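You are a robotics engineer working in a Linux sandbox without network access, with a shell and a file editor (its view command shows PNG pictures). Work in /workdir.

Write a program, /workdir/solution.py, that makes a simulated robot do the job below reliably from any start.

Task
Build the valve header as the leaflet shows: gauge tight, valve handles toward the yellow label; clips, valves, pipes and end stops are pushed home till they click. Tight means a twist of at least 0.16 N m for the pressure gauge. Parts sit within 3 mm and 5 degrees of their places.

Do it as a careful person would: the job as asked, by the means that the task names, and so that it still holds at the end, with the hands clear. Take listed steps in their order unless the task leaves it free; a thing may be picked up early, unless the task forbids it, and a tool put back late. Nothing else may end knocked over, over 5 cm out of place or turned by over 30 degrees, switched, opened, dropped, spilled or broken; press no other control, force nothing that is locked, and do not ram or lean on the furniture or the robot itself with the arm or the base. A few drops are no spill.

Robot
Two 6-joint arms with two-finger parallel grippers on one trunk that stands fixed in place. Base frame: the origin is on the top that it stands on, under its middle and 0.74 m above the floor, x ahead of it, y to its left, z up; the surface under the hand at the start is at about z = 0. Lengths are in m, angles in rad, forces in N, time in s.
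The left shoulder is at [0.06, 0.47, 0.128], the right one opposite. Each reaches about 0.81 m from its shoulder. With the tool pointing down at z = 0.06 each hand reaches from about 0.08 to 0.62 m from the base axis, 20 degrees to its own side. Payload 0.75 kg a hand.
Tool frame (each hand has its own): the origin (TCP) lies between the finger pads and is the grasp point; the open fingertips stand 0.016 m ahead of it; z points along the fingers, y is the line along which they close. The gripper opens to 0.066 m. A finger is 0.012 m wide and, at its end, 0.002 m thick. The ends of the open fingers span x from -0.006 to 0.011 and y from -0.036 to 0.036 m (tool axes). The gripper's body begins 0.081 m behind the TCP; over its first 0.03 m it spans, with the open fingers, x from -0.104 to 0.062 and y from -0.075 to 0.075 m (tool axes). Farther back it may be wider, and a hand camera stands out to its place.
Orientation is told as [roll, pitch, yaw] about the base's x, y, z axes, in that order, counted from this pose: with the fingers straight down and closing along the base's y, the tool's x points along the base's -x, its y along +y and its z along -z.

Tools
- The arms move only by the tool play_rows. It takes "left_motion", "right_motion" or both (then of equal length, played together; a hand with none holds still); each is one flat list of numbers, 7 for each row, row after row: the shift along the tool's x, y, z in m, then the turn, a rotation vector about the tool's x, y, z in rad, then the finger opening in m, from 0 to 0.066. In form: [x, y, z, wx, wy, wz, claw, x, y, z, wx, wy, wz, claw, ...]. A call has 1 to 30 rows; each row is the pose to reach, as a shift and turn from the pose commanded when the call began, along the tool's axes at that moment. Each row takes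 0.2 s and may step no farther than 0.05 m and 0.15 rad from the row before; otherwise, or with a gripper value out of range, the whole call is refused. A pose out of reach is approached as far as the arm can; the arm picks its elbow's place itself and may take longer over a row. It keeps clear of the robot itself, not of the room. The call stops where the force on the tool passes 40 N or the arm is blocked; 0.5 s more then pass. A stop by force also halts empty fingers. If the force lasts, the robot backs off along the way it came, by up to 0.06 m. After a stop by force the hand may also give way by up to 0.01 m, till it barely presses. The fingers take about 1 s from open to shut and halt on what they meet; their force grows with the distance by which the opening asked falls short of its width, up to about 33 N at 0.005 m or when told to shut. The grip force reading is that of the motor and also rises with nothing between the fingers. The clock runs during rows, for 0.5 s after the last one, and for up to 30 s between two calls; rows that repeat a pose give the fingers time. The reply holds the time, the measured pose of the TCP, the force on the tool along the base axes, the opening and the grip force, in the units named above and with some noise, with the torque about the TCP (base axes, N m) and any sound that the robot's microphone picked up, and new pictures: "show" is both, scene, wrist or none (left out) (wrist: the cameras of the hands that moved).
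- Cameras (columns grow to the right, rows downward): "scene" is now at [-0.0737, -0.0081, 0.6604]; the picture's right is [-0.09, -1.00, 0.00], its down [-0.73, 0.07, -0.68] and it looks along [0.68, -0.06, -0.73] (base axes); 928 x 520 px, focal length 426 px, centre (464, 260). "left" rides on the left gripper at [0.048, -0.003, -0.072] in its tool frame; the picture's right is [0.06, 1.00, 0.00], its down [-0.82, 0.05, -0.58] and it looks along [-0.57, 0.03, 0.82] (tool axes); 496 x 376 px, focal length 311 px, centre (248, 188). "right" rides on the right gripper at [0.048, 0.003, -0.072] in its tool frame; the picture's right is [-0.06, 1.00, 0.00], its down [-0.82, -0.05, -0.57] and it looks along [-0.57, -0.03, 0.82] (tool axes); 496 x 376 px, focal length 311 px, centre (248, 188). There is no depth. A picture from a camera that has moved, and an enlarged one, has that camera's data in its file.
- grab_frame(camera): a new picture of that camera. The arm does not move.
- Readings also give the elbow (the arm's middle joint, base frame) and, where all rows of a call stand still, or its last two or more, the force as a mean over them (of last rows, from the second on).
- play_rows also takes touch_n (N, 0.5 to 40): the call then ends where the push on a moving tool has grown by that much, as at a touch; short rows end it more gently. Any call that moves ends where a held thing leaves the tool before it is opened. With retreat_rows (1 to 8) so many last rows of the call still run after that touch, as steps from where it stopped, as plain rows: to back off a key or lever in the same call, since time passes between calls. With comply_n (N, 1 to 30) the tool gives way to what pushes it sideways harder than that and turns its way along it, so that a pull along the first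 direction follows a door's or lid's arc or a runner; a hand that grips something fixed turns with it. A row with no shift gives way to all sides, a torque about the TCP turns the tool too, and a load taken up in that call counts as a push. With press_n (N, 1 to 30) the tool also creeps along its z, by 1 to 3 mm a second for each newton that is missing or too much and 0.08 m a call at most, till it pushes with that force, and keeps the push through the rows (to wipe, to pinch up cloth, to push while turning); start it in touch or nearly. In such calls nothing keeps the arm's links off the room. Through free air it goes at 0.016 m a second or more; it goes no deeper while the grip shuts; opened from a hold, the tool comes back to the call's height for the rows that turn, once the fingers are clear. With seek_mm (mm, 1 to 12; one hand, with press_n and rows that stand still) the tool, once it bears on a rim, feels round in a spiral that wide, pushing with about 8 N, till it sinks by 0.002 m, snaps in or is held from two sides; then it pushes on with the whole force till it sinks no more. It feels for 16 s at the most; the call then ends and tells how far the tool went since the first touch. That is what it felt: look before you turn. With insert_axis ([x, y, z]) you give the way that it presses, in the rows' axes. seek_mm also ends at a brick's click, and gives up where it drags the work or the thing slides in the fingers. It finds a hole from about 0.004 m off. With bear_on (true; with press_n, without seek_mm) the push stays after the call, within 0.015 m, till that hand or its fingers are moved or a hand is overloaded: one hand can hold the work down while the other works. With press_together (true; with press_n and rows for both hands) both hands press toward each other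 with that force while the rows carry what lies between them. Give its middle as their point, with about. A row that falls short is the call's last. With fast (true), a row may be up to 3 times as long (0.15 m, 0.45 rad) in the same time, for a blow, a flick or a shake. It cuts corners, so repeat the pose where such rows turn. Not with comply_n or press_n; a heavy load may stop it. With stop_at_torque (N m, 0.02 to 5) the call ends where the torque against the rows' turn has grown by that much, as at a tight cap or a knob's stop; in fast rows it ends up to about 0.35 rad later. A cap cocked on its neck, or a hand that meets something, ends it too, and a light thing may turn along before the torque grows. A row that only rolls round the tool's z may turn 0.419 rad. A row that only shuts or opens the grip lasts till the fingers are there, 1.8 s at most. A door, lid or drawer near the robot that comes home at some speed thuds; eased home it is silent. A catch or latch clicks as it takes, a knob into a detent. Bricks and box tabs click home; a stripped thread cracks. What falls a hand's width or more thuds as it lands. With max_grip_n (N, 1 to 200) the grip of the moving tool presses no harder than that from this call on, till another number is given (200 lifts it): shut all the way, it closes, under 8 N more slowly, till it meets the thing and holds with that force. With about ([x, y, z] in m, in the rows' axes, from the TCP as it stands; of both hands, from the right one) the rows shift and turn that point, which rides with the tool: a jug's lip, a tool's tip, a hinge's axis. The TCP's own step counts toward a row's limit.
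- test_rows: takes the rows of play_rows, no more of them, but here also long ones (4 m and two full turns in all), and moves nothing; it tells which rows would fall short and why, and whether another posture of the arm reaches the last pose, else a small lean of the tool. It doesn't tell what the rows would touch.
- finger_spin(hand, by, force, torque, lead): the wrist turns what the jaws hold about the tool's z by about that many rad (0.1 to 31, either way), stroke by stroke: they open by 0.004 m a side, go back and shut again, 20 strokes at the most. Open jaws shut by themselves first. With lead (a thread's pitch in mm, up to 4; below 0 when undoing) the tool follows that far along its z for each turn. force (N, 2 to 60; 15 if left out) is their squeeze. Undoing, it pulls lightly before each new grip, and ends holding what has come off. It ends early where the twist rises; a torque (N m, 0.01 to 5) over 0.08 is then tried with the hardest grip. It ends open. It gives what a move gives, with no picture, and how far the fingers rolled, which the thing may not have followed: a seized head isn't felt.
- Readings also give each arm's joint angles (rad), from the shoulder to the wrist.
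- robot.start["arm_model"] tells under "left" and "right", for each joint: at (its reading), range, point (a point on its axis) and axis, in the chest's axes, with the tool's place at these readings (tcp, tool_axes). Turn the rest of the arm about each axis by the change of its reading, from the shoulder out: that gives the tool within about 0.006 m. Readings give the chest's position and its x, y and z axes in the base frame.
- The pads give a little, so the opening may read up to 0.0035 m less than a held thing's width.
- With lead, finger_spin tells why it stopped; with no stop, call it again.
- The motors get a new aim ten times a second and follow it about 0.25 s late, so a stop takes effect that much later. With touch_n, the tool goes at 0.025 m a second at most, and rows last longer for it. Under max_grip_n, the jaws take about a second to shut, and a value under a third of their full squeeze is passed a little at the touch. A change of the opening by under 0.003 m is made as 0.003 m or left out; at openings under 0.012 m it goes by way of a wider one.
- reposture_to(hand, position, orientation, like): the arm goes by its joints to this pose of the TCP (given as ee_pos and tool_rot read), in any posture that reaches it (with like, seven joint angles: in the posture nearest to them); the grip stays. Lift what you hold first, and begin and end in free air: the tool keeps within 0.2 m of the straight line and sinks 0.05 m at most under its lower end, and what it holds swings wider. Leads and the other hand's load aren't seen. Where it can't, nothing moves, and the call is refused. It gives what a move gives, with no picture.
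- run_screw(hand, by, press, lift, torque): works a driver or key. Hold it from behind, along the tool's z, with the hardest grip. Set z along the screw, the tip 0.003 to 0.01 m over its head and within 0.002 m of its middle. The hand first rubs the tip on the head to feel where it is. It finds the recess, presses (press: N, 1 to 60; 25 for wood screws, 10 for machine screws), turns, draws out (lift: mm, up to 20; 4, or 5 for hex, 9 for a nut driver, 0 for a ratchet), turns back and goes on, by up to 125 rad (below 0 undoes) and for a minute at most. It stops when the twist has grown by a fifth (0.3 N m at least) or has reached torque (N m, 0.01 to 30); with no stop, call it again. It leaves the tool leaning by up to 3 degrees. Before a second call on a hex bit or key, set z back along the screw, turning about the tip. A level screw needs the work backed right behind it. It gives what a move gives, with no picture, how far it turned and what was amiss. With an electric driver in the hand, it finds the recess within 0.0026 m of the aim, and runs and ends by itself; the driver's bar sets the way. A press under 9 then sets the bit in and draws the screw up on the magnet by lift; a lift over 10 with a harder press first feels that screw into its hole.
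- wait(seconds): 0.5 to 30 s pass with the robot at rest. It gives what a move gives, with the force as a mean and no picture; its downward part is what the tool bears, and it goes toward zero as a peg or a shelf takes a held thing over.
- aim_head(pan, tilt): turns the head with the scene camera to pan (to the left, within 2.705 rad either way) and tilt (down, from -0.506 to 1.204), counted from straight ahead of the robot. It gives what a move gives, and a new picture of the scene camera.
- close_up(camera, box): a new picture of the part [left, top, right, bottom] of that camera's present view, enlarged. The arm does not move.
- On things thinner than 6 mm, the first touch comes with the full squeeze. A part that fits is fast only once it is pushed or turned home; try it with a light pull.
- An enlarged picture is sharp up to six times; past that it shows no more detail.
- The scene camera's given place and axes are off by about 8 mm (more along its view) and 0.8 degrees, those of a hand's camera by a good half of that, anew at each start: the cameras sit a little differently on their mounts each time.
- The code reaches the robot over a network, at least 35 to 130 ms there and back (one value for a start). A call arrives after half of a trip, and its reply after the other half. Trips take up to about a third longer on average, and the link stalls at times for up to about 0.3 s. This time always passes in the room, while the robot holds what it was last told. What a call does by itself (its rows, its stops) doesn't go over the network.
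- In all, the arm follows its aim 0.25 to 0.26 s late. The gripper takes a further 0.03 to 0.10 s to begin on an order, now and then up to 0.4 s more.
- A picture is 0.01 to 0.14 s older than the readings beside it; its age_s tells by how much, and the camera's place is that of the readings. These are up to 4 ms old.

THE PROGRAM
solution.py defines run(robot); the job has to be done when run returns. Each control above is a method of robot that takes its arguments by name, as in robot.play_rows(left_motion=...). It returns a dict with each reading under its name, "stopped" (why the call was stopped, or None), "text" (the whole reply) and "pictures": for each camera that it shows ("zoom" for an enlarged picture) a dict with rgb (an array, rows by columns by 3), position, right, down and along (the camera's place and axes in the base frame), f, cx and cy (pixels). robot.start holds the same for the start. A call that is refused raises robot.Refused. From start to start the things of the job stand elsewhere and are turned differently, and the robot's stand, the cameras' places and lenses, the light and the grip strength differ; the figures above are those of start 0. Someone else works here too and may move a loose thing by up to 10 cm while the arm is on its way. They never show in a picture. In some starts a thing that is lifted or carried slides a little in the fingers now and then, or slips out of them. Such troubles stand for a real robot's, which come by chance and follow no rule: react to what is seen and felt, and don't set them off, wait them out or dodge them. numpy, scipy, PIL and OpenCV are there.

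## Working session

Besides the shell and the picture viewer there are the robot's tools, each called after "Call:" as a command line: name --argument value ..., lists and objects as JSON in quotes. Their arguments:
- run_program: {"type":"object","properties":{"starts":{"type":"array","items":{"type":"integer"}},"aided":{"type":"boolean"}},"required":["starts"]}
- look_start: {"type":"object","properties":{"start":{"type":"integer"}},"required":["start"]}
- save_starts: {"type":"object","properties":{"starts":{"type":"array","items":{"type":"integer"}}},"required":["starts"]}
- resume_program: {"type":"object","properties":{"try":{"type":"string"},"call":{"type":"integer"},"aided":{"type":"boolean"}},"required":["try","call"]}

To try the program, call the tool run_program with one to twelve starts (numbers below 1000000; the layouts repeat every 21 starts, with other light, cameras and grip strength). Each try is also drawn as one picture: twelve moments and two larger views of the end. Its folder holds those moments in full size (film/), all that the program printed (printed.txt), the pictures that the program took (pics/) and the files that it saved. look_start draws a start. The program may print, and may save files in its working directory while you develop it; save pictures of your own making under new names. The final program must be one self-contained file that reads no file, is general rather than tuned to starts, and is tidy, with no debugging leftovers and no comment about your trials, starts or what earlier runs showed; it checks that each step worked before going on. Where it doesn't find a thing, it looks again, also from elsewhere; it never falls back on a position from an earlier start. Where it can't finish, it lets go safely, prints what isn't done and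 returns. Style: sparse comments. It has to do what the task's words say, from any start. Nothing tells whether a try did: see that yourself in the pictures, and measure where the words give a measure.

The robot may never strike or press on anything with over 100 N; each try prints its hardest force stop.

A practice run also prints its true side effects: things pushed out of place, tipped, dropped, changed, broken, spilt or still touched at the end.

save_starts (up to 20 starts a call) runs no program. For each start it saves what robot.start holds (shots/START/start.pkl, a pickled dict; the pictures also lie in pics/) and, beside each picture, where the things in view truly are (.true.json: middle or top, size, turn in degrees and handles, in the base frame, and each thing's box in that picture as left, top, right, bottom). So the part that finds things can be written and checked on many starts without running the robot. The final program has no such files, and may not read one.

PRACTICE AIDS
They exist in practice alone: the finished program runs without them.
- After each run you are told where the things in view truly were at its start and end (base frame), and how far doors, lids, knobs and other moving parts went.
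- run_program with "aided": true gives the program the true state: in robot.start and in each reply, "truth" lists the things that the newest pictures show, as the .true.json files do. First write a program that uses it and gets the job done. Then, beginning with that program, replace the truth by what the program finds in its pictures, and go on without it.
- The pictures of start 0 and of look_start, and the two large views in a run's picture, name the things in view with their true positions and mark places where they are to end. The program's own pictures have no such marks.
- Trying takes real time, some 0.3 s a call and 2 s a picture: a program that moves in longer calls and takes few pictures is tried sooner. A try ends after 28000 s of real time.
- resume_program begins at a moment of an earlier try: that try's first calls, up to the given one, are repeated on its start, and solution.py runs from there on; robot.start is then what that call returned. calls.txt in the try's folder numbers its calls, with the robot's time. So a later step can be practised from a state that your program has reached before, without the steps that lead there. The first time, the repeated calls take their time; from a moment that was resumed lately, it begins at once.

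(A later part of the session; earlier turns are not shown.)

```bash
cd /workdir; cat src/e_bench.py src/f_hand.py
```

```text
# ---------------------------------------------------------------- the bench

TABLE = np.array([[200., -570], [695, 570]])
FOUND, SURE = .48, .65


class Bench:
    """Where everything is, as last seen."""

    def __init__(self):
        self.board = self.mount = None
        self.table, self.clutter = TABLE, []
        self.parts = make_parts()

    def __getitem__(self, name):
        return next(p for p in self.parts if p.name == name)

    def base(self):
        return None if self.board is None else BOARD.at(self.board) + MOUNT.at(self.mount)

    def shape(self, *without):
        placed = [p.shape.at(p.T) for p in self.parts if p.T is not None and p not in without]
        return join([self.base()] + self.clutter + placed)

    def ground(self, P):
        if self.board is None:
            return BOARD_TOP + 0 * P[..., 0]
        x, y, _ = apply(inv(self.board), P).T
        on_board = (BOARD_X[0] < x) & (x < BOARD_X[1]) & (np.abs(y) < BOARD_Y)
        return np.where((np.abs(x) < 55) & (np.abs(y) < 170), MOUNT_TOP, BOARD_TOP * on_board)

    def on_table(self, p, slack=0):
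        inside = (p[:2] > self.table[0] - slack).all() and (p[:2] < self.table[1] + slack).all()
        return inside and (self.ground(p) > 0 or all(leaflet.gaps(p) > 25 for leaflet in self.clutter[:1]))

    def straddles(self, part, T):
        return np.ptp(self.ground(apply(T, part.skin))) > 0

    def tipped(self, part, T):
        """How a part at T comes to rest, hanging over an edge if need be."""
        for _ in range(3):
            c, P = part.centre(T), apply(T, part.skin)
            lift = np.c_[np.ones(len(P)), np.cross(P - c, Z)[:, :2]]
            z, *w = linprog([1, 0, 0], -lift, P[:, 2] - self.ground(P), bounds=[(None, None), (-.2, .2), (-.2, .2)]).x
            T = shifted(turn([*w, 0], c) @ T, z * Z)
        return T

    def settled(self, part, T, ray):
        """The pose T, slid along the line of sight till the part lies on what is under it."""
        under = self.base().only(self.base().kind == BOX).near(part.centre(T), part.radius + 40)
        step = ray / abs(ray[2])
        P = apply(T, part.skin)
        for s in np.arange(P[:, 2].min() + 1, -30, -.5):
            if under.distance(P + s * step).min(initial=9) > (-3.5 if s > P[:, 2].min() else -1.3):
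                break
        return shifted(T, (s - 1) * step)


class Search:
    """Looks for a part in one view, by the colours that the known things leave unexplained."""

    def __init__(self, view, bench, part, hidden=None, near=None):
        self.view, self.bench, self.part, self.near = view, bench, part, near
        self.known = join([bench.shape(part), hidden])
        self.cell = max(1.4, part.radius / 22)
        far = view.depth(view.on_level(view.size / 2, 20)) if near is None else max(view.depth(near), 60)
        self.scale = max(1., self.cell * view.f / far)
        size = tuple(np.round(view.size / self.scale).astype(int))
        cells = (np.dstack(np.meshgrid(*map(np.arange, size))) + .5) * self.scale
        P = view.on_level(cells, 25)[..., :2]
        table = (view.rays(cells)[..., 2] < 0) & (P > bench.table[0] - 60).all(-1) & (P < bench.table[1] + 60).all(-1) | (near is not None)
        self.maps = {s: cv2.resize(view.map(s), size, interpolation=cv2.INTER_AREA) * table for s in part.stuffs}
        self.free = np.ones(size[::-1], np.float32)
        if self.known is not None:
            k = self.known
            top = k.hulls()[..., 2].max(1)
            flat = (k.stuff == WOOD) | ((top < BOARD_TOP + 18) & (k.half.max(1) > 60) & (k.half.max(1) < 200))
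            self.free -= view.paint(k.only(~flat), self.scale)
            for s in self.maps:
                same = ((k.stuff == s) | ((s == GREY) & (k.stuff == BLACK))) & ~(flat & (part.kind == 'header'))
                self.maps[s] *= self.free * (1 - cv2.dilate(view.paint(k.only(same), self.scale), np.ones((3, 3))))
        self.any = np.max(list(self.maps.values()), 0)

    def seeds(self):
        view, near, blur = self.view, self.near, self.part.radius / self.cell / 2.5
        heat = np.prod([cv2.GaussianBlur(m, (0, 0), blur) for m in self.maps.values()], 0) ** (1 / len(self.maps))
        if len(self.maps) == 1:
            heat = heat - cv2.GaussianBlur(self.any, (0, 0), 2.5 * blur)
        rows, columns = np.nonzero((heat == cv2.dilate(heat, np.ones((int(3 * blur) | 1,) * 2))) & (heat > .02))
        out = []
        for i in np.argsort(-heat[rows, columns]):
            uv = (np.array([columns[i], rows[i]]) + .5) * self.scale - .5
            p = view.on_level(uv, 25)
            if view.rays(uv)[2] < 0 and self.bench.on_table(p, self.part.radius / 4) and (near is None or norm((p - near)[:2]) < self.part.radius + 15):
                out.append(uv)
        return out[:4]

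    def match(self, T, reach):
        """How well the colours agree with the part at T, at the best shift within reach cells."""
        view, shape = self.view, self.part.shape.at(T)
        uv = (view.project(shape.hulls().reshape(-1, 3)) + .5) / self.scale - .5
        lo = np.maximum(np.floor(uv.min(0)) - 3, -reach).astype(int)
        hi = np.minimum(np.ceil(uv.max(0)) + 4, np.array(self.free.shape[::-1]) + reach).astype(int)
        if (hi - lo).min() < 4:
            return -1., np.zeros(2)
        grid = np.dstack(np.meshgrid(np.arange(lo[0], hi[0]), np.arange(lo[1], hi[1])))
        first, far = shape.cast(view.eye, view.eye + view.rays((grid.reshape(-1, 2) + .5) * self.scale - .5))
        label = np.where(np.isfinite(far), shape.stuff[first], -1).reshape(grid.shape[:2])
        inside = (label >= 0) & (label < WOOD)
        rim = (cv2.dilate((label >= 0).astype(np.uint8), np.ones((7, 7))) > 0) & (label < 0)

        def total(image, template):
            window = cv2.warpAffine(image, np.c_[np.eye(2), reach - lo], tuple(hi - lo + 2 * reach), flags=cv2.INTER_NEAREST)
            return cv2.matchTemplate(window, template.astype(np.float32), cv2.TM_CCORR)

        score = sum(total(m, label == s) for s, m in self.maps.items()) - .25 * total(self.free, inside)
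        shown = inside.sum() if reach else .3 * inside.sum() + .7 * total(self.free, inside)
        score = score / (shown + 1) - .6 * total(self.any, rim) / (rim.sum() + 1)
        _, best, _, at = cv2.minMaxLoc(score.astype(np.float32))
        return best, (np.array(at) - reach) * self.scale

    def placed(self, rest, uv):
        height = self.part.centre(rest)[2]
        level = self.bench.ground(self.view.on_level(uv, BOARD_TOP + height))
        return shifted(rest, self.view.on_level(uv, level + height) - height * Z)

    def variants(self, T):
        """T, and how else the part may lie and look much the same: by an edge, or one spigot on."""
        part, out = self.part, [T]
        ray = part.centre(T) - self.view.eye
        if part.kind == 'header':
            levels = [shifted(T, (z - part.foot(T)) * ray / ray[2]) for z in (0, BOARD_TOP, MOUNT_TOP) if abs(z - part.foot(T)) > 8]
            out += [A for A in levels if abs(self.bench.ground(apply(A, part.skin)).max() - part.foot(A)) < 1]
            return [A @ pose(y * Y) for A in out for y in (0, -55, 55)]
        T = turn(part.lean(T), part.centre(T)) @ T
        for v in [0 * X] + [by * way for by in (9, -9, 18, -18) for way in (X, Y)]:
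            if self.bench.straddles(part, shifted(T, v)):
                levels = [shifted(T, (z - part.foot(T)) * Z) for z in (0, BOARD_TOP)]
                for A in levels + [shifted(self.bench.tipped(part, shifted(T, v)), -v)]:
                    A = shifted(A, (part.centre(A) - part.centre(T))[2] * (ray / ray[2] - Z))
                    if all(angle(A[2, :3], B[2, :3]) > 5 * DEG or abs(part.foot(A) - part.foot(B)) > 10 for B in out):
                        out.append(A)
        return out

    def polish(self, T, shift=2., spin=7., tilt=1.5):
        tilt = max(tilt, 7 * (self.part.radius < 100 and norm(self.part.lean(T)) > 5 * DEG))
        return self.rated(T, leeway([shift, shift, .3 if self.view.eye[2] > 500 else 1.2], [tilt, tilt, spin]))

    def rated(self, T, S):
        """The part's pose within a leeway of T, and how sure that is."""
        fit = Fit([self.view], self.part.shape, T, S, self.known, self.part.middle, tries=200)
        return fit.score + .6 * self.match(fit.T, 0)[0] - .002 * fit.x @ fit.x - self.oddness(fit.T, T), fit.T

    def oddness(self, T, guess):
        """How far a pose leans, above all unexpectedly, lies inside other things or hangs in the air."""
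        part, lean = self.part, norm(self.part.lean(T))
        leaning = [.06, .11] @ ramp(np.array([lean, min(lean, angle(T[2, :3], guess[2, :3]))]), 4 * DEG, 10 * DEG)
        if self.known is None or part.kind == 'pipe':
            return leaning
        inside = self.known.near(part.centre(T), part.radius).distance(apply(T, part.skin)).min(0, initial=0)
        return leaning + 1.5 * ramp(inside, -3, -6).mean() + .15 * (9 < part.foot(T) - self.bench.ground(part.centre(T)) < 19)

    def visible(self, T):
        P = apply(T, self.part.skin)
        return np.mean((self.known.cast(self.view.eye, P)[1] > .985) & self.view.inside(self.view.project(P)))

    def candidates(self):
        """The best pose at each likely place, the surest first."""
        step = 7.5 if self.part.radius > 100 else 15
        places = []
        for uv in self.seeds():
            matches = [(*self.match(self.placed(rest, uv), 16), rest) for rest in self.part.lying(step)]
            places.append(sorted(((s, self.placed(rest, uv + shift)) for s, shift, rest in matches), key=lambda g: -g[0]))
        least, out = max([.08] + [.4 * guesses[0][0] for guesses in places]), []
        for guesses in places:
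            chosen = []
            for score, T in guesses:
                alike = [C for C in chosen if norm(C[2, :3] - T[2, :3]) < .1]
                if score > max(least, .55 * guesses[0][0]) and len(alike) < 2 and all(unlike(self.part, T, C) > 1 for C in chosen):
                    chosen.append(T)
            poses = [A for i, T in enumerate(chosen) for A in (self.variants(T) if i < 3 else [T])]
            out.append(surest(self.polish(T, self.cell * 1.5, step / 2) for T in poses))
        return sorted((f for f in out if f[1] is not None and self.bench.on_table(self.part.centre(f[1]))), key=lambda f: -f[0])

    def find(self):
        """The surest pose; a part that fits badly may lean on something."""
        score, T = surest(self.candidates())
        if .2 < score < .6:
            leaning = surest(self.polish(T, 3, 10, 14) for _ in range(3))
            if leaning[0] > score:
                return leaning
        return score, T

    def tumbled(self, T):
        """The surest pose of the header along the same line as T, however rolled and on whatever it has fallen."""
        ray, matches = self.part.centre(T) - self.view.eye, []
        level = pose(T[:3, 3], frame(Z, np.cross(T[:3, 1], Z)))
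        for flip, roll, z in itertools.product((0, PI), np.arange(-2, 3) * PI / 4, (33, 47, 59, 73, 85)):
            A = shifted(level @ turn(flip * Z) @ turn(roll * Y), (z - T[2, 3]) * ray / ray[2])
            score, shift = self.match(A, 5)
            uv = self.view.project(A[:3, 3])
            matches.append((score, shifted(A, self.view.on_level(uv + shift, z) - A[:3, 3])))
        best = sorted(matches, key=lambda m: -m[0])[:10]
        return surest(self.rated(A, leeway([3, 3, 4], [2, 9, 2], A)) for _, A in best)

    def explained(self, T):
        """How much of the picture's edges a pose accounts for."""
        return Fit([self.view], self.part.shape, T, leeway(.2, .2), self.known, self.part.middle, False).explained


def surest(found):
    return max(found, key=lambda f: f[0], default=(0., None))


def unlike(part, A, B):
    """How far two poses of a part differ; 1 is 10 mm or 35 degrees."""
    turned = np.arccos(np.clip((np.einsum('ij,nij->n', A[:3, :3], (B @ part.twins)[:, :3, :3]).max() - 1) / 2, -1, 1))
    return max(norm(part.centre(A) - part.centre(B)) / 10, turned / (35 * DEG))


# ---------------------------------------------------------------- one arm

SAG = np.array([0, 45, 23, 90, 60, 0]) * 1e-3
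PLAY = np.array([5, 7, 7, 2.5, 2.6, 8]) * 1e-3
RUB = np.array([0, .26, .25, 0, 0, 0])
STIFFNESS = np.array([150, 195, 215, 50, 70, 15]) * 1e3
HEAVY = 3.
WRIST_DRAG, WRIST_LAG, TIGHT, LEAD_IN = .16, .04, .42, .245
MIDDLE = np.array([425., 0, 14])


class Trouble(Exception):
    """A step went wrong and has to be looked at anew."""


def park_pose(side):
    return pose([350, -540 * side, 270], DOWN)


class Hand:
    """One arm. Joint angles are as read, poses are true ones, by what the hand camera has shown."""

    def __init__(self, robot, side):
        self.robot, self.side = robot, side
        self.name = 'left' if side == LEFT else 'right'
        self.take(robot.start)
        self.aim, self.opening = self.read, OPEN
        self.lens = self.told_lens = inv(self.read) @ camera_pose(robot.start['pictures'][self.name])
        self.gain = 1.
        self.trim = np.zeros((2, 6))
        self.held, self.grip, self.span, self.firm, self.load = None, None, 0., False, 0.
        self.heard, self.astray, self.strength = '', False, 558.
        # joint offsets, the bench's shift and turn, and what is left at the tool
        self.error = np.zeros(16)
        self.doubt = np.diag(np.r_[[2 * DEG] * 6, 8, 8, 5, .5 * DEG, [1] * 3, [.35 * DEG] * 3] ** 2)
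        self.seen_at = self.q

    def take(self, reply):
        get = lambda key: np.array(reply[f'{self.name}_{key}'], float)
        self.read = pose(get('ee_pos') * 1e3, Rotation.from_euler('xyz', get('tool_rot')).as_matrix() @ DOWN)
        self.q = inverse(self.side, self.read)[0]
        self.width, self.force, self.torque = float(get('width')) * 1e3, get('force'), get('torque')
        self.reply = reply

    def frames(self, error):
        return shifted(turn(error[9] * Z, MIDDLE), error[6:9]), pose(error[10:13], rot(error[13:]))

    def pose(self, q=None, error=None):
        error = self.error if error is None else error
        world, tool = self.frames(error)
        return world @ forward(self.side, (self.q if q is None else q) + error[:6]) @ tool

    def solve(self, T):
        """Joint angles for tool poses, and the room that is left to the limits (below 0 is out of reach)."""
        world, tool = self.frames(self.error)
        q, short = inverse(self.side, inv(world) @ T @ inv(tool))
        q = q - self.error[:6]
        q[..., 3::2] = (q[..., 3::2] + PI) % (2 * PI) - PI
        return q, np.minimum(q - LOW, HIGH - q).min(-1) - short / 100

    def points(self, q, opening):
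        return apply(self.frames(self.error)[0], arm_points(self.side, q + self.error[:6], opening))

    def shape(self, T=None):
        T = self.pose() if T is None else T
        _, wrist, elbow = links(self.side, self.q + self.error[:6])
        arm = [rod(32, -20, norm(b - a), BLACK, a, unit(b - a)) for a, b in ((wrist, elbow), (elbow, shoulder(self.side)))]
        return (finger_shape(self.width) + GRIPPER).at(T) + Shape(arm)

    def strain(self, q):
        """The mean lever with which the arm and a heavy load weigh on the shoulder."""
        T, wrist, _ = links(self.side, q + self.error[:6])
        return (stretch(self.side, T[..., :3, 3]) + 2 * stretch(self.side, wrist)) / 3

    def slope(self, q):
        T = self.pose(q)
        return np.array([np.r_[gap(T, self.pose(q, self.error + e))] for e in 1e-5 * np.eye(16)]).T * 1e5

    def leeway(self):
        """How far the tool may be from where it is thought to be, after the way since the last look."""
        fade = np.exp(-norm(self.q - self.seen_at) / 1.5)
        self.seen_at = self.q
        self.error[10:] *= fade
        keep = np.r_[np.ones(10), np.full(6, fade)]
        self.doubt = self.doubt * np.outer(keep, keep) + np.diag((1 - keep ** 2) * np.r_[np.zeros(10), [1] * 3, [.35 * DEG] * 3] ** 2)
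        H = self.slope(self.q)
        return np.linalg.cholesky(H @ self.doubt @ H.T + np.diag([.5] * 3 + [.2 * DEG] * 3) ** 2)

    def correct(self, T, cov):
        before = self.error
        for _ in range(2):
            H = self.slope(self.q)
            K = self.doubt @ H.T @ np.linalg.inv(H @ self.doubt @ H.T + cov)
            self.error = before + K @ (np.r_[gap(self.pose(), T)] + H @ (self.error - before))
        self.doubt = self.doubt - K @ H @ self.doubt

    def command(self, q, way, force):
        """What to ask of the soft joints so that they come to q, going this way and exerting this force."""
        T = forward(self.side, q[:, None] + 1e-4 * np.eye(7, 6, -1))
        tip, body = T[..., :3, 3], T[..., 2, 3] - 100 * T[..., 2, 2]
        lever = (body[:, :1] - body[:, 1:]) * 10
        torque = np.einsum('nji,ni->nj', (tip[:, 1:] - tip[:, :1]) * 1e4, np.broadcast_to(force + self.load * Z, (len(q), 3)))
        trim = self.trim.mean(0) + way * (self.trim[1] - self.trim[0]) / 2
        twist = torque / STIFFNESS - SAG * lever
        return q + twist + way * (PLAY + RUB * np.abs(twist)) + trim

    def send(self, aims, opening=None, **options):
        """Plays commanded poses; tells why the robot stopped, if it did."""
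        self.opening = self.opening if opening is None else float(np.clip(opening, 0, OPEN))
        rows, last = [], self.aim
        for T in aims:
            v, w = gap(last, T)
            n = int(max(norm(v) / 48, norm(w) / .145)) + 1
            rows += [blend(last, T, i / n) for i in range(1, n)] + [T]
            last = T
        for i in range(0, len(rows), 30):
            steps = [inv(self.aim) @ T for T in rows[i:i + 30]]
            motion = [float(v) for D in steps for v in (*D[:3, 3] / 1e3, *rotvec(D), self.opening / 1e3)]
            reply = self.robot.play_rows(**{self.name + '_motion': motion}, **options)
            self.take(reply)
            self.heard += str(reply.get('heard', ''))
            self.aim = rows[i:i + 30][-1]
            why = reply['stopped'] or next((key for key in reply if 'out of reach' in key), None)
            if why:
                if 'left the tool' in why:
                    self.lose()
                self.aim, self.astray = self.pushing(0), True
                return why

    def follow(self, path, opening=None, learn=True, **options):
        """Goes along joint angles and leaves the joints at rest in the middle of their friction."""
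        path = np.array(path)
        steps = np.diff(np.vstack([self.q, path]), axis=0)
        way = np.zeros_like(steps)
        for i, step in enumerate(steps):
            way[i] = np.where(np.abs(step) > 2e-4, np.sign(step), way[i - 1])
        moved = np.abs(path - self.q).max(0) > 4e-4
        way *= moved
        self.trim *= np.exp(-np.abs(steps).sum(0).max() / 2)
        rows = np.vstack([path, path[-1], path[-1]]), np.vstack([way, way[-1], 0 * way[-1]])
        why = self.send(forward(self.side, self.command(*rows, np.zeros(3))), opening, **options)
        if why:
            raise Trouble(why)
        if learn:
            miss = np.clip(path[-1] - self.q, -.012, .012) * moved
            self.trim += miss * np.where(way[-1] == np.array([[-1], [1]]), .6, .3)

    def straight(self, T, step):
        """Joint angles along the straight line to a pose, or None."""
        start = self.pose()
        v, w = gap(start, T)
        n = int(max(norm(v) / step, norm(w) * 250 / step)) + 1
        q, room = self.solve(np.array([blend(start, T, i / n) for i in range(n + 1)]))
        if room.min() > min(room[0], 0) - .05 and np.abs(np.diff(q, axis=0)).max() < 1:
            return q[1:]

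    def can_slide(self, T):
        return self.straight(T, 10) is not None

    def slide(self, T, step, **options):
        path = self.straight(T, step)
        if path is None:
            raise Trouble('out of reach')
        self.follow(path, **options)

    def reach(self, T, step, within=1.5):
        """Slides to a pose, and once more if the joints came to rest beside it; tells how far off they are."""
        for _ in range(2):
            self.slide(T, step)
            off = norm((T - self.pose())[:3, 3])
            if off < within:
                break
        return off

    def pushing(self, force):
        """The command with which the arm, where it stands, pushes straight down with a force."""
        lever = jacobian(self.side, self.q)[2]
        way = -np.sign(lever * force) * (np.abs(lever) > 30)
        return forward(self.side, self.command(self.q[None], way, -force * Z)[0])

    def bear(self, force):
        return self.send([self.pushing(force)] * 2)

    def tap(self, T, top, soft):
        """Goes up to a height, over a pose and slowly down; the last soft mm so as to push nothing aside."""
        here = self.pose()
        up = [shifted(here, (top - here[2, 3]) * s * Z) for s in (.5, 1)]
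        down = [shifted(T, z * Z) for z in np.linspace(top - T[2, 3], soft, int((top - T[2, 3] - soft) / 1.5) + 2)]
        path = self.solve(np.array(up + down[:1] + down))[0]
        lever = jacobian(self.side, path[-1])[2]
        give = lever / STIFFNESS / (lever @ (lever / STIFFNESS))
        self.follow(np.vstack([path, path[-1] - np.outer(np.arange(1.5, soft + 1, 1.5), give)]), learn=False)

    def wriggle(self, T, about):
        """Turns the tool to and fro about an upright line while it sways a little along y."""
        poses = [turn(3 * DEG * np.sin(3 * a) * Z, about) @ shifted(T, np.sin(a) * Y) for a in np.linspace(0, 2 * PI, 13)[1:]]
        self.follow(self.solve(np.array(poses))[0], learn=False)

    def rolled(self):
        return self.side * self.q[5]

    def roll(self, to, rise=0.):
        by = to - self.rolled()
        self.send([shifted(self.aim, rise * s * Z) @ turn(by * s * Z) for s in (.5, 1)])

    def twist(self, to, limit, stride):
        """Rolls the tool to an angle; tells whether it met a twist over the limit on its way."""
        way, left, step = np.sign(to - self.rolled()), abs(to - self.rolled()), min(.1, stride)
        while left > .01:
            step = min(step, left)
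            rows = [self.aim @ turn(way * step * s * Z) for s in np.linspace(0, 1, int(step / .11) + 2)[1:]]
            self.send(rows, **{'stop_at_torque': .45} if step > .1 else {})
            felt = -way * self.torque @ self.read[:3, 2] - WRIST_DRAG
            if felt > limit:
                return True
            left, step = left - step, .03 if felt > .1 else stride
        return False

    def regrip(self, roll, height):
        self.bear(0)
        self.jaws(OPEN)
        self.roll(roll, height - self.pose()[2, 3])
        self.jaws(0)

    def wind(self, zero):
        """Screws what the jaws hold in by half turns from a roll angle; tells how far, and whether it is tight."""
        height = self.pose()[2, 3]
        # a thread that has taken already resists this; any other takes that much after turning about
        self.twist(zero - LEAD_IN, .2, .07)
        for n in range(10):
            if n:
                self.regrip(zero, height)
            self.bear(2 if n else 4)
            tight = self.twist(zero + PI, TIGHT, .6)
            if tight:
                break
        self.bear(0)
        return n * PI + self.rolled() - zero - WRIST_LAG, tight

    def unwind(self, zero, turned):
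        height = self.pose()[2, 3]
        self.roll(zero)
        for _ in range(int((turned + WRIST_LAG) / PI)):
            self.regrip(zero + PI, height)
            self.bear(-3)
            self.roll(zero)

    def raised(self, q, by):
        """Joint angles with the tool higher by so much, and nearer to the shoulder if need be."""
        T = self.pose(q)
        for inward in (0, .3, .7, 1.2):
            up, room = self.solve(shifted(T, by * (Z + inward * unit((shoulder(self.side) - T[:3, 3]) * [1, 1, 0]))))
            if room > 0 and np.abs(up - q).max() < 1.2 and up[2] > (BENT if self.load > HEAVY else min(q[2] - .05, .8)):
                return up
        return q - np.array([0, by / 500, 0, 0, 0, 0])

    def rise(self, by):
        self.follow(np.linspace(self.q, self.raised(self.q, by), int(by / 5) + 2)[1:])

    def lift(self, height):
        """Goes up by so much; tells whether it got there."""
        T = shifted(self.pose(), height * Z)
        for _ in range(2):
            try:
                self.slide(T, 8) if self.can_slide(T) else self.rise(T[2, 3] - self.pose()[2, 3])
            except Trouble:
                return False
            if self.pose()[2, 3] > T[2, 3] - 5:
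                return True

    def jaws(self, opening, **options):
        why = self.send([self.aim] * 2, opening, **options)
        if why:
            raise Trouble(why)

    def parked(self):
        return norm((self.pose() - park_pose(self.side))[:3, 3]) < 60

    def square_grip(self):
        """Takes the axis of a round part to lie midway between the pads, as they force it to."""
        pad, across = apply(self.grip, PAD), unit(self.grip[:3, 1] * [1, 1, 0])
        self.grip = shifted(turn(swing(self.grip[:3, 1], across), pad) @ self.grip, -(pad @ across) * across)

    def lose(self):
        if self.held is not None:
            self.held.T = self.held.last = None
        self.held, self.load = None, 0.

    def rest_at(self, q):
        """Goes to joint angles that lie in free air, which also makes sure of the commanded pose."""
        self.trim[:] = 0
        q = self.command(q[None], 0, 0)[0]
        self.aim, self.astray = forward(self.side, q), False
        turns = Rotation.from_matrix(self.aim[:3, :3] @ DOWN).as_euler('xyz')
        self.take(self.robot.reposture_to(hand=self.name, position=list(self.aim[:3, 3] / 1e3), orientation=list(turns),
                                          like=list(np.insert(q, 2, 0))))

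    def view(self, around=None, radius=0):
        """A picture by the hand camera, enlarged on a ball if one is given."""
        if around is None:
            picture = self.robot.grab_frame(camera=self.name)['pictures'][self.name]
        else:
            picture = enlarge(self.robot, self.name, self.pose() @ self.lens, self.wide, around, radius, 3)
        view = View(picture, self.gain)
        self.q = inverse(self.side, view.told @ inv(self.told_lens))[0]
        view.T = self.pose() @ self.lens
        return view


def enlarge(robot, camera, T, wide, around, radius, most):
    L = apply(inv(T), around)
    centre = wide.centre + wide.f * L[:2] / L[2]
    half = wide.size / 2 * np.clip(2 * radius * wide.f / L[2] / wide.size[1], 1 / most, 1)
    centre = np.clip(centre, half, wide.size - half)
    return robot.close_up(camera=camera, box=[int(round(v)) for v in np.r_[centre - half, centre + half]])['pictures']['zoom']
```

```bash
cd /workdir; cat src/g_plan.py
```

```text
# ---------------------------------------------------------------- grips and plans

PAD, TIP = np.array([3., 0, 7]), np.array([3., 0, 15])
BACK, SPARE, SNUG = 55., 12., 7.
REGRIP, HARD = 6., 20.
SLIDE, LIFT, PLACE = range(3)
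# how far over its seat a part meets the rim
DEPTH = {'header': 26., 'clip': 7.5, 'gauge': 6., 'valve': 16.5, 'pipe': 18.5, 'stop': 15.5}


class Grips:
    """Tool poses in a part's axes, as kinds by twins, with their widths and costs; firm ones will do to fit it."""

    def __init__(self, part):
        rows = []
        for centre, across, width, cost, firm, *shallow in self.pinches(part):
            along = unit(np.cross(across, -Z if abs(across[2]) < .9 else X))
            base = np.c_[along, across, np.cross(along, across)]
            for pitch in np.arange(-180, 180, 7.5 if part.kind == 'valve' else 5.625 if part.round else 11.25):
                for flip in (0, PI)[:1 if part.round and abs(across[2]) < .9 else 2]:
                    R = base @ rot(pitch * DEG * Y) @ rot(flip * Z)
                    rows.append((pose(centre - R @ (PAD + sum(shallow) * Z), R), width, cost, firm))
        T, self.width, self.cost, self.firm = (np.array(a) for a in zip(*rows))
        free = np.ones(len(T), bool)
        for back in (0, 8, 18, 32):
            P = hand_points(T @ pose(-back * Z), np.minimum(self.width + SPARE, OPEN))
            free &= (part.shape.gaps(P) - HAND[:, 4] - WARY[:len(HAND)] / 2).min(1) > .3
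        faces = np.array([(x, s, 15 - b, .1 * b + 1.3) for b in (-2, 2, 6, 12, 20, 30) for s in (-1, 1)
                          for x in np.linspace(-3.5 - .36 * b, 9.5 + .25 * b, 5)])
        P = np.tile(faces[:, :3], (len(T), 1, 1))
        P[..., 1] *= self.width[:, None] / 2 + faces[:, 3]
        P = P @ np.swapaxes(T[:, :3, :3], 1, 2) + T[:, None, :3, 3]
        free &= part.shape.gaps(P).min(1) > 0
        self.width, self.cost, self.firm = self.width[free], self.cost[free], self.firm[free]
        self.T = part.twins @ T[free, None]

    @staticmethod
    def pinches(part):
        p = lambda *v: np.array(v, float)
        if part.kind == 'header':
            yield from ((p(0, y, 1), X, 25.4, 0, True) for y in (-5,))
            yield from ((p(0, -23, 27.5), heading(a * DEG), 15.8, 3, True) for a in range(0, 180, 15))
        elif part.kind == 'clip':
            yield p(0, 0, 12), X, 45, 0, True
            yield p(0, 0, 15), Y, 20, 1.5, False
            yield from ((p(0, 0, z), X, 45, 2, False, 4) for z in (5, 9))
            yield from ((p(0, 0, 15), heading((90 + a) * DEG), 20 + .65 * abs(a), 2 + abs(a) / 10, False) for a in (-32, -16, 16, 32))
            yield from ((p(15, 0, 15), heading((90 + a) * DEG), 20 + .5 * abs(a), 5 + abs(a) / 10, False, 2) for a in range(-32, 33, 16))
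        elif part.kind == 'gauge':
            yield p(.8, 0, 45), Y, 50, 0, True
            yield p(.8, 0, 50), X, 22.5, 0, True
            yield from ((p(.8, 0, 45), rot(a * DEG * X) @ Y, 50, abs(a) / 30, True) for a in (-50, -25, 25, 50))
            yield from ((p(0, 0, 8), heading(a * DEG), 21.4, 4, False) for a in (60, 90, 120))
        elif part.kind == 'valve':
            yield from ((p(0, 0, 31) + 6.6 * heading(a * DEG), heading(a * DEG), 37.3, 0, True) for a in (-16.3, 0, 16.3))
            yield from ((p(0, 0, z), Y, 23, .5, True) for z in (24, 38))
            yield from ((p(0, 0, z), heading(a * DEG), 24, 2.5, z > 31) for z in (6, 55) for a in range(15, 180, 30))
            yield from ((p(0, 0, z), heading(a * DEG), 24, 4, False, 4) for z in (7, 54) for a in (-42, -9, 9, 42))
            yield p(0, 0, 31), Z, 62, 9, False
        elif part.kind == 'pipe':
            yield from ((p(0, 0, z), Y, 16, cost, True) for z, cost in ((55, 0), (70, .3)))
        else:
            yield from ((p(0, 0, z), Y, 24, cost, True) for z, cost in ((12.5, 0), (8, .5)))
            yield p(0, 0, 11), Z, 22, 2, False
            yield p(0, 0, 16), Y, 24, 3, False, 4


def clearance(obstacles, P, radii, reach=25.):
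    """Least gap between balls (poses by balls by 3) and the obstacles or the table, for each pose."""
    least = np.minimum(P[..., 2] - radii, reach)
    lo, hi = obstacles.hulls().min(1), obstacles.hulls().max(1)
    flat, r = P.reshape(-1, 3), np.broadcast_to(radii, P.shape[:-1]).ravel()
    least = least.ravel()
    pad = (r + reach)[:, None]
    upper, lower = flat + pad, flat - pad
    for k in np.flatnonzero((lo < upper.max(0)).all(1) & (hi > lower.min(0)).all(1)):
        i = np.flatnonzero(upper[:, 1] > lo[k, 1])
        i = i[(lower[i] < hi[k]).all(1) & (upper[i] > lo[k]).all(1)]
        if len(i):
            least[i] = np.minimum(least[i], obstacles.only([k]).distance(flat[i])[0] - r[i])
    return least.reshape(P.shape[:-1]).min(-1)


def lift_of(part):
    return max(DEPTH[part.kind] + 12, 22)


def free_spots(bench, part):
    """A level spot with room for a part in each zone of the table."""
    tall = bench.shape(part)
    tall = tall.only(tall.hulls()[..., 2].max(1) > BOARD_TOP + 3)
    spots = np.array([(x, y, 0.) for x in np.arange(300, 601, 20) for y in np.arange(-480, 481, 20)])
    spots[:, 2] = [bench.ground(p) for p in spots]
    margin = min(part.radius, 40) + 22
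    level = [all(bench.ground(p + margin * heading(a)) == p[2] for a in np.arange(8) * PI / 4) for p in spots]
    space = tall.gaps(spots + 12 * Z)
    merit = np.where(level & (space > margin - 5) & (spots[:, 2] <= BOARD_TOP), np.minimum(space, 75), -np.inf)
    merit -= ramp(np.hypot(spots[:, 0] - 60, np.abs(spots[:, 1]) - 470), 480, 720) * 25
    if part.T is not None:
        merit -= np.linalg.norm(spots - part.centre(), axis=1) / 40
    zone = np.digitize(spots[:, 1], [-330, -170, -50, 50, 170, 330]) + 7 * ((spots[:, 0] < MIDDLE[0]) & (np.abs(spots[:, 1]) < 330))
    best = [np.where(zone == z, merit, -np.inf) for z in np.unique(zone)]
    return [spots[m.argmax()] for m in best if m.max() > -np.inf]


def drag_way(bench, part, side):
    """Shifts along which the header can be slid toward a shoulder, round what is in the way, and the toll up to each."""
    shifts = np.mgrid[-200:201:8, -200:201:8, :1].reshape(3, -1).T.astype(float)
    shifts = shifts[np.argsort(np.linalg.norm(shifts, axis=1))]
    near = bench.shape(part)
    near = near.only(near.hulls()[..., 2].max(1) > part.foot(part.T) + 3)
    gaps = clearance(near, apply(part.T, np.outer(np.linspace(-156, 138, 50), Y)) + shifts[:, None], 15.)
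    ground = bench.ground(part.centre() + shifts)
    free = (gaps > min(3, gaps[0] - .5)) & (ground == ground[0])
    steps = cdist(shifts[free], shifts[free])
    cost, before = dijkstra((steps < 12) * steps * (1 + 4 * ramp(gaps[free], 10, 3)), indices=0, return_predecessors=True)
    way = [(np.maximum(stretch(side, part.centre() + shifts[free]), 580) + cost / 12).argmin()]
    while way[0]:
        way.insert(0, before[way[0]])
    return shifts[free][way], cost[way] / 80


Plan = namedtuple('Plan', 'cost part hand grip width firm way', defaults=(None,) * 6)


class Planner:
    """Finds the grips, and the places to put a part down between them, that bring it to a goal."""

    def __init__(self, bench, hands, part, goals, extra=()):
        self.bench, self.hands, self.part = bench, hands, part
        self.obstacles = bench.shape(part)
        self.grips = part.grips = getattr(part, 'grips', None) or Grips(part)
        self.goals, self.extra = goals, list(extra)
        self.finish = np.min([self.table(T, True) for T in goals], 0) + np.where(self.grips.firm, 0, np.inf)
        self.places = None
        self.own = np.array([self.grips.cost + 2 * self.alike(hand, self.grips.T, part.used).max(1) for hand in hands])

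    @staticmethod
    def alike(hand, tools, earlier):
        """How often the hand has been at about each of these poses before."""
        near = lambda T: np.linalg.norm((tools - T)[..., :3, :] / [1, 1, 1, 40], axis=(-1, -2))
        return sum((np.exp(-(near(T) / .5) ** 2) for side, T in earlier if side == hand.side), np.zeros(tools.shape[:-2]))

    def rate(self, hand, tools, widths, exact, level=0., purpose=PLACE, margin=0.):
        """Cost of holding the part, and of coming and going, with each of these tool poses."""
        cost = np.full(len(tools), np.inf)
        i = np.flatnonzero(tools[:, 2, 2] < .3)
        poses = np.array([tools[i], tools[i] @ pose(-BACK * Z), pose(lift_of(self.part) * Z) @ tools[i]])
        q, room = hand.solve(poses)
        room = np.where(np.abs(q - q[0]).max((0, 2)) < 1, room.min(0), -1)
        if self.part.weight > HEAVY and purpose != SLIDE:
            room = np.minimum(room - .15 * (purpose == PLACE), (hand.strength - hand.strain(q[2])) / 100)
            room = np.minimum(room, q[::2, :, 2].min(0) - BENT + .2 * (purpose == LIFT))
        keep = np.flatnonzero(room > 0)
        opening = np.minimum(widths[i[keep]] + SNUG, OPEN)
        gaps = (hand_points(poses[0, keep], opening)[..., 2] - (RADII + WARY)[:len(HAND)]).min(1, initial=99) - level
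        keep, opening, gaps = keep[gaps > -1], opening[gaps > -1], gaps[gaps > -1]
        if exact and len(keep):
            path = np.array([q[0, keep] + s * (q[n, keep] - q[0, keep]) for n, s in ((1, 0), (1, .2), (1, .5), (1, 1), (2, 1))])
            gaps = clearance(self.obstacles, hand.points(path, opening), RADII + WARY, 6).min(0)
        i, room, lean = i[keep], room[keep], np.arccos(-tools[i[keep], 2, 2])
        tight = 2 * ramp(gaps, 3, 0) + 6 * ramp(gaps, 0, -2)
        cost[i] = np.where(gaps > -2, tight + 4 * ramp(room, .4, 0) ** 2 + margin * ramp(room, .14, .04) + .7 * lean ** 2, np.inf)
        cost[i] += 4 * ramp(q[0, keep, 2], .85, .35) ** 2
        if purpose != PLACE:
            cost += 4 * ramp(tools[:, 2, :3] @ hand.lens[:3, 2], -.65, -.1)
        else:
            cost[i] += 3 * ramp(q[0, keep, 2], 1.15, .7)
        return cost

    def costs(self, hand, T, exact, purpose):
        g = self.grips
        level = 0 if exact else apply(T, self.part.skin)[:, 2].min()
        tools, widths = (T @ g.T).reshape(-1, 4, 4), np.repeat(g.width, g.T.shape[1])
        margin = 8 if purpose == PLACE else 4
        batches = [self.rate(hand, tools[i:i + 1600], widths[i:i + 1600], exact, level, purpose, margin) for i in range(0, len(tools), 1600)]
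        return np.concatenate(batches).reshape(g.T.shape[:2])

    def table(self, T, exact):
        return np.array([self.costs(hand, T, exact, PLACE).min(1) for hand in self.hands])

    def free_places(self):
        part, out = self.part, list(self.extra)
        tall = self.obstacles.only(self.obstacles.hulls()[..., 2].max(1) > BOARD_TOP + 3)
        for spot in free_spots(self.bench, part):
            for rest in part.lying(15 if part.kind in ('valve', 'header') else 30, True):
                T = shifted(rest, spot)
                stays = rest[2, 2] > .9 or part.kind != 'header'
                if stays and tall.distance(apply(T, part.skin[::3])).min() > 8 and not self.bench.straddles(part, T):
                    out.append(T)
        return out

    def survey_places(self):
        if self.places is None:
            self.places = self.free_places()
            self.exact = np.zeros(len(self.places), bool)
            self.tables = np.array([self.table(T, False) for T in self.places]).reshape(-1, *self.finish.shape)
            self.toll = REGRIP + np.array([self.risk(T) for T in self.places])

    def risk(self, T):
        """What speaks against leaving the part like this: it may roll, topple or catch."""
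        part, upright = self.part, abs(T[2, 2]) > .9
        if part.kind == 'clip':
            return 12 if abs(T[2, 0]) > .9 else 0 if upright else 2
        return 3 * (part.round and not upright) + 1.5 * (upright and part.radius > 30) + 6 * (part.foot(T) > RAISED)

    def onward(self):
        """The cost from each place on, and from each grip on."""
        held = self.finish + self.own
        lying = np.full(len(self.places), np.inf)
        for _ in range(3 * bool(self.places)):
            lying = (self.tables + held).min((1, 2)) + self.toll
            held = np.minimum(self.finish, (self.tables + lying[:, None, None]).min(0)) + self.own
        return lying, held

    def confirmed(self, place, lying, held):
        """Checks the places of the best plan from this place on for obstacles; true if all had been checked."""
        for _ in range(4):
            if not self.exact[place]:
                self.tables[place], self.exact[place] = self.table(self.places[place], True), True
                return False
            h, c = np.unravel_index((self.tables[place] + held).argmin(), held.shape)
            via = self.tables[:, h, c] + lying
            if self.finish[h, c] <= via.min():
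                break
            place = via.argmin()
        return True

    def first_grips(self, hand, T, load):
        return self.costs(hand, T, True, load) + 2.5 * self.alike(hand, T @ self.grips.T, self.part.failed)

    def lift(self, T):
        """The best plan for lifting the part from a pose."""
        g, first = self.grips, np.array([self.first_grips(hand, T, LIFT) for hand in self.hands])
        held = self.finish + self.own
        if np.isfinite(first.min()) and (first.min(2) + held).min() > REGRIP + 1:
            self.survey_places()
            while self.places:
                lying, held = self.onward()
                h, c = np.unravel_index((first.min(2) + held).argmin(), held.shape)
                via = self.tables[:, h, c] + lying
                if self.finish[h, c] <= via.min() or self.confirmed(via.argmin(), lying, held):
                    break
        total = first + held[..., None]
        h, c, t = np.unravel_index(total.argmin(), total.shape)
        return Plan(total.min(), self.part, self.hands[h], g.T[c, t], g.width[c], g.firm[c])

    def drag(self, hand):
        """The best plan that begins with this hand sliding the part toward its shoulder."""
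        g, part, plans = self.grips, self.part, []
        (way, toll), first = drag_way(self.bench, part, hand.side), self.first_grips(hand, part.T, SLIDE)
        far = stretch(hand.side, part.centre() + way)
        for c, t in np.argwhere(np.isfinite(first)):
            q, room = hand.solve(np.array([shifted(part.T @ g.T[c, t], v) for v in way]))
            gaps = clearance(self.obstacles, hand.points(q, g.width[c]), RADII + WARY, 1)
            n = np.logical_and.accumulate((room > min(room[0], .08) - .02) & (gaps > gaps[0] - 1)).sum()
            if far[n - 1] < far[0] - 12:
                plans.append(Plan(1 + first[c, t] / 2 + toll[n - 1], part, hand, g.T[c, t], g.width[c], False, way[1:n]))
        if not plans:
            return Plan(np.inf)
        best = min(plans, key=lambda plan: plan.cost + far[len(plan.way)] / 12)
        return best._replace(cost=best.cost + min(self.lift(shifted(part.T, best.way[-1])).cost, far[len(best.way)] / 20))

    def pick(self):
        slides = self.part.weight > HEAVY and self.part.foot(self.part.T) < RAISED
        return min([self.lift(self.part.T)] + [self.drag(hand) for hand in self.hands if slides], key=lambda plan: plan.cost)

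    def put(self, hand, firm):
        """Where to take the held part (back, if nowhere else), as which twin, and whether that is a goal."""
        def best(T, exact):
            poses = T @ self.part.twins
            level = 0 if exact else apply(T, self.part.skin)[:, 2].min()
            cost = self.rate(hand, poses @ hand.grip, np.full(len(poses), hand.width), exact, level)
            cost += .1 * np.abs(hand.solve(poses @ hand.grip)[0] - hand.q).max(1)
            return cost.min(), T, self.part.twins[cost.argmin()]

        cost, *goal = min((best(T, True) for T in self.goals), key=lambda b: b[0])
        cost += 0 if firm else np.inf
        if cost > REGRIP + 2:
            self.survey_places()
            found = [best(T, False) for T in self.places]
            checked = set()
            while self.places:
                lying, held = self.onward()
                via = np.array([f[0] for f in found]) + np.minimum(lying, 80)
                i = int(via.argmin())
                if not via[i] < cost:
                    break
                if i not in checked:
                    found[i] = best(self.places[i], True)
                    checked.add(i)
                elif self.confirmed(i, lying, held):
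                    return *found[i][1:], False
        return (*goal, True) if np.isfinite(cost) else (*best(self.part.T, False)[1:], False)


def route(hand, goal, obstacles, opening):
    """Joint angles along a free way to the goal, arched as high as it needs to be."""
    def gaps(path):
        P, n = hand.points(path, opening), len(HAND)
        least = np.minimum(clearance(obstacles, P[:, :n], (RADII + WARY)[:n]), clearance(obstacles, P[:, n:], RADII[n:]))
        if hand.held is None:
            return least
        T = hand.pose(path) @ inv(hand.grip)
        P = hand.held.skin[::3] @ np.swapaxes(T[:, :3, :3], 1, 2) + T[:, None, :3, 3]
        return np.minimum(least, clearance(obstacles, P, 1.))

    def levelled(path):
        """Keeps a heavy part from tilting on the way."""
        T = hand.pose(path)
        ups = T[:, :3, :3] @ hand.grip[2, :3]
        want = ups[0] + np.outer(np.linspace(0, 1, len(path)), ups[-1] - ups[0])
        q, room = hand.solve(np.array([nudged(A, 0, swing(a, b)) for A, a, b in zip(T, ups, want)]))
        return q if room.min() > -.03 and np.abs(np.diff(q, axis=0)).max() < .5 else path

    def spaced(corners, step):
        fine = np.concatenate([np.linspace(a, b, 30, endpoint=False) for a, b in zip(corners, corners[1:])] + [corners[-1:]])
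        fine = levelled(fine) if heavy else fine
        P = hand.points(fine, opening)[:, [0, len(HAND) - 4, len(HAND) - 1]]
        way = np.r_[0, np.cumsum(np.linalg.norm(np.diff(P, axis=0), axis=-1).max(1) + 1e-6)]
        at = np.linspace(0, way[-1], int(way[-1] / step) + 2)
        return np.array([np.interp(at, way, joint) for joint in fine.T]).T, at

    def ways():
        yield [start, goal]
        heights = [hand.pose(q)[2, 3] for q in (start, goal)]
        for top in np.arange(min(heights) + 25, 380, 25):
            a, b = (hand.raised(q, max(top - z, 15)) for q, z in zip((start, goal), heights))
            yield [start, a, b, goal]
            yield [start, a, (a + b) / 2 - [0, .25, 0, 0, 0, 0], b, goal]
        for n in range(200):
            if best[1] > -3 - n / 25:
                return
            a, b = (hand.raised(q, RNG.uniform(20, 200)) for q in (start, goal))
            via = [a + s * (b - a) + RNG.normal(size=6) * [.2, .2, .2, .3, .3, .5] - [0, .2, 0, 0, 0, 0]
                   for s in ((.5,), (.15, .85))[n % 2]]
            yield [start, a, *np.clip(via, LOW + [0, 0, .77, 0, 0, 0], HIGH), b, goal]

    start, heavy = hand.q, hand.load > HEAVY
    ends = np.minimum(gaps(np.array([start, goal])).min(), 6) - 3
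    best = -np.inf, -np.inf, None
    for corners in ways():
        path, at = spaced(corners, 12)
        margin = (gaps(path) - np.minimum(ends + np.minimum(at, at[-1] - at) / 5, 16)).min()
        best = max(best, (min(margin, 0) - at[-1] / 100, margin, corners), key=lambda b: b[0])
        if margin > 0:
            break
    path, _ = spaced(best[2], 8)
    if best[1] < -8 and gaps(path).min() < 0:
        raise Trouble('no free way')
    at, i = [], 0
    while i < len(path) - 1:
        i += int(np.clip(1 + min(i, len(path) - 1 - i) / 2.5, 1, 2 if heavy else 5 if hand.held is None else 4))
        at.append(min(i, len(path) - 1))
    return path[at]
```

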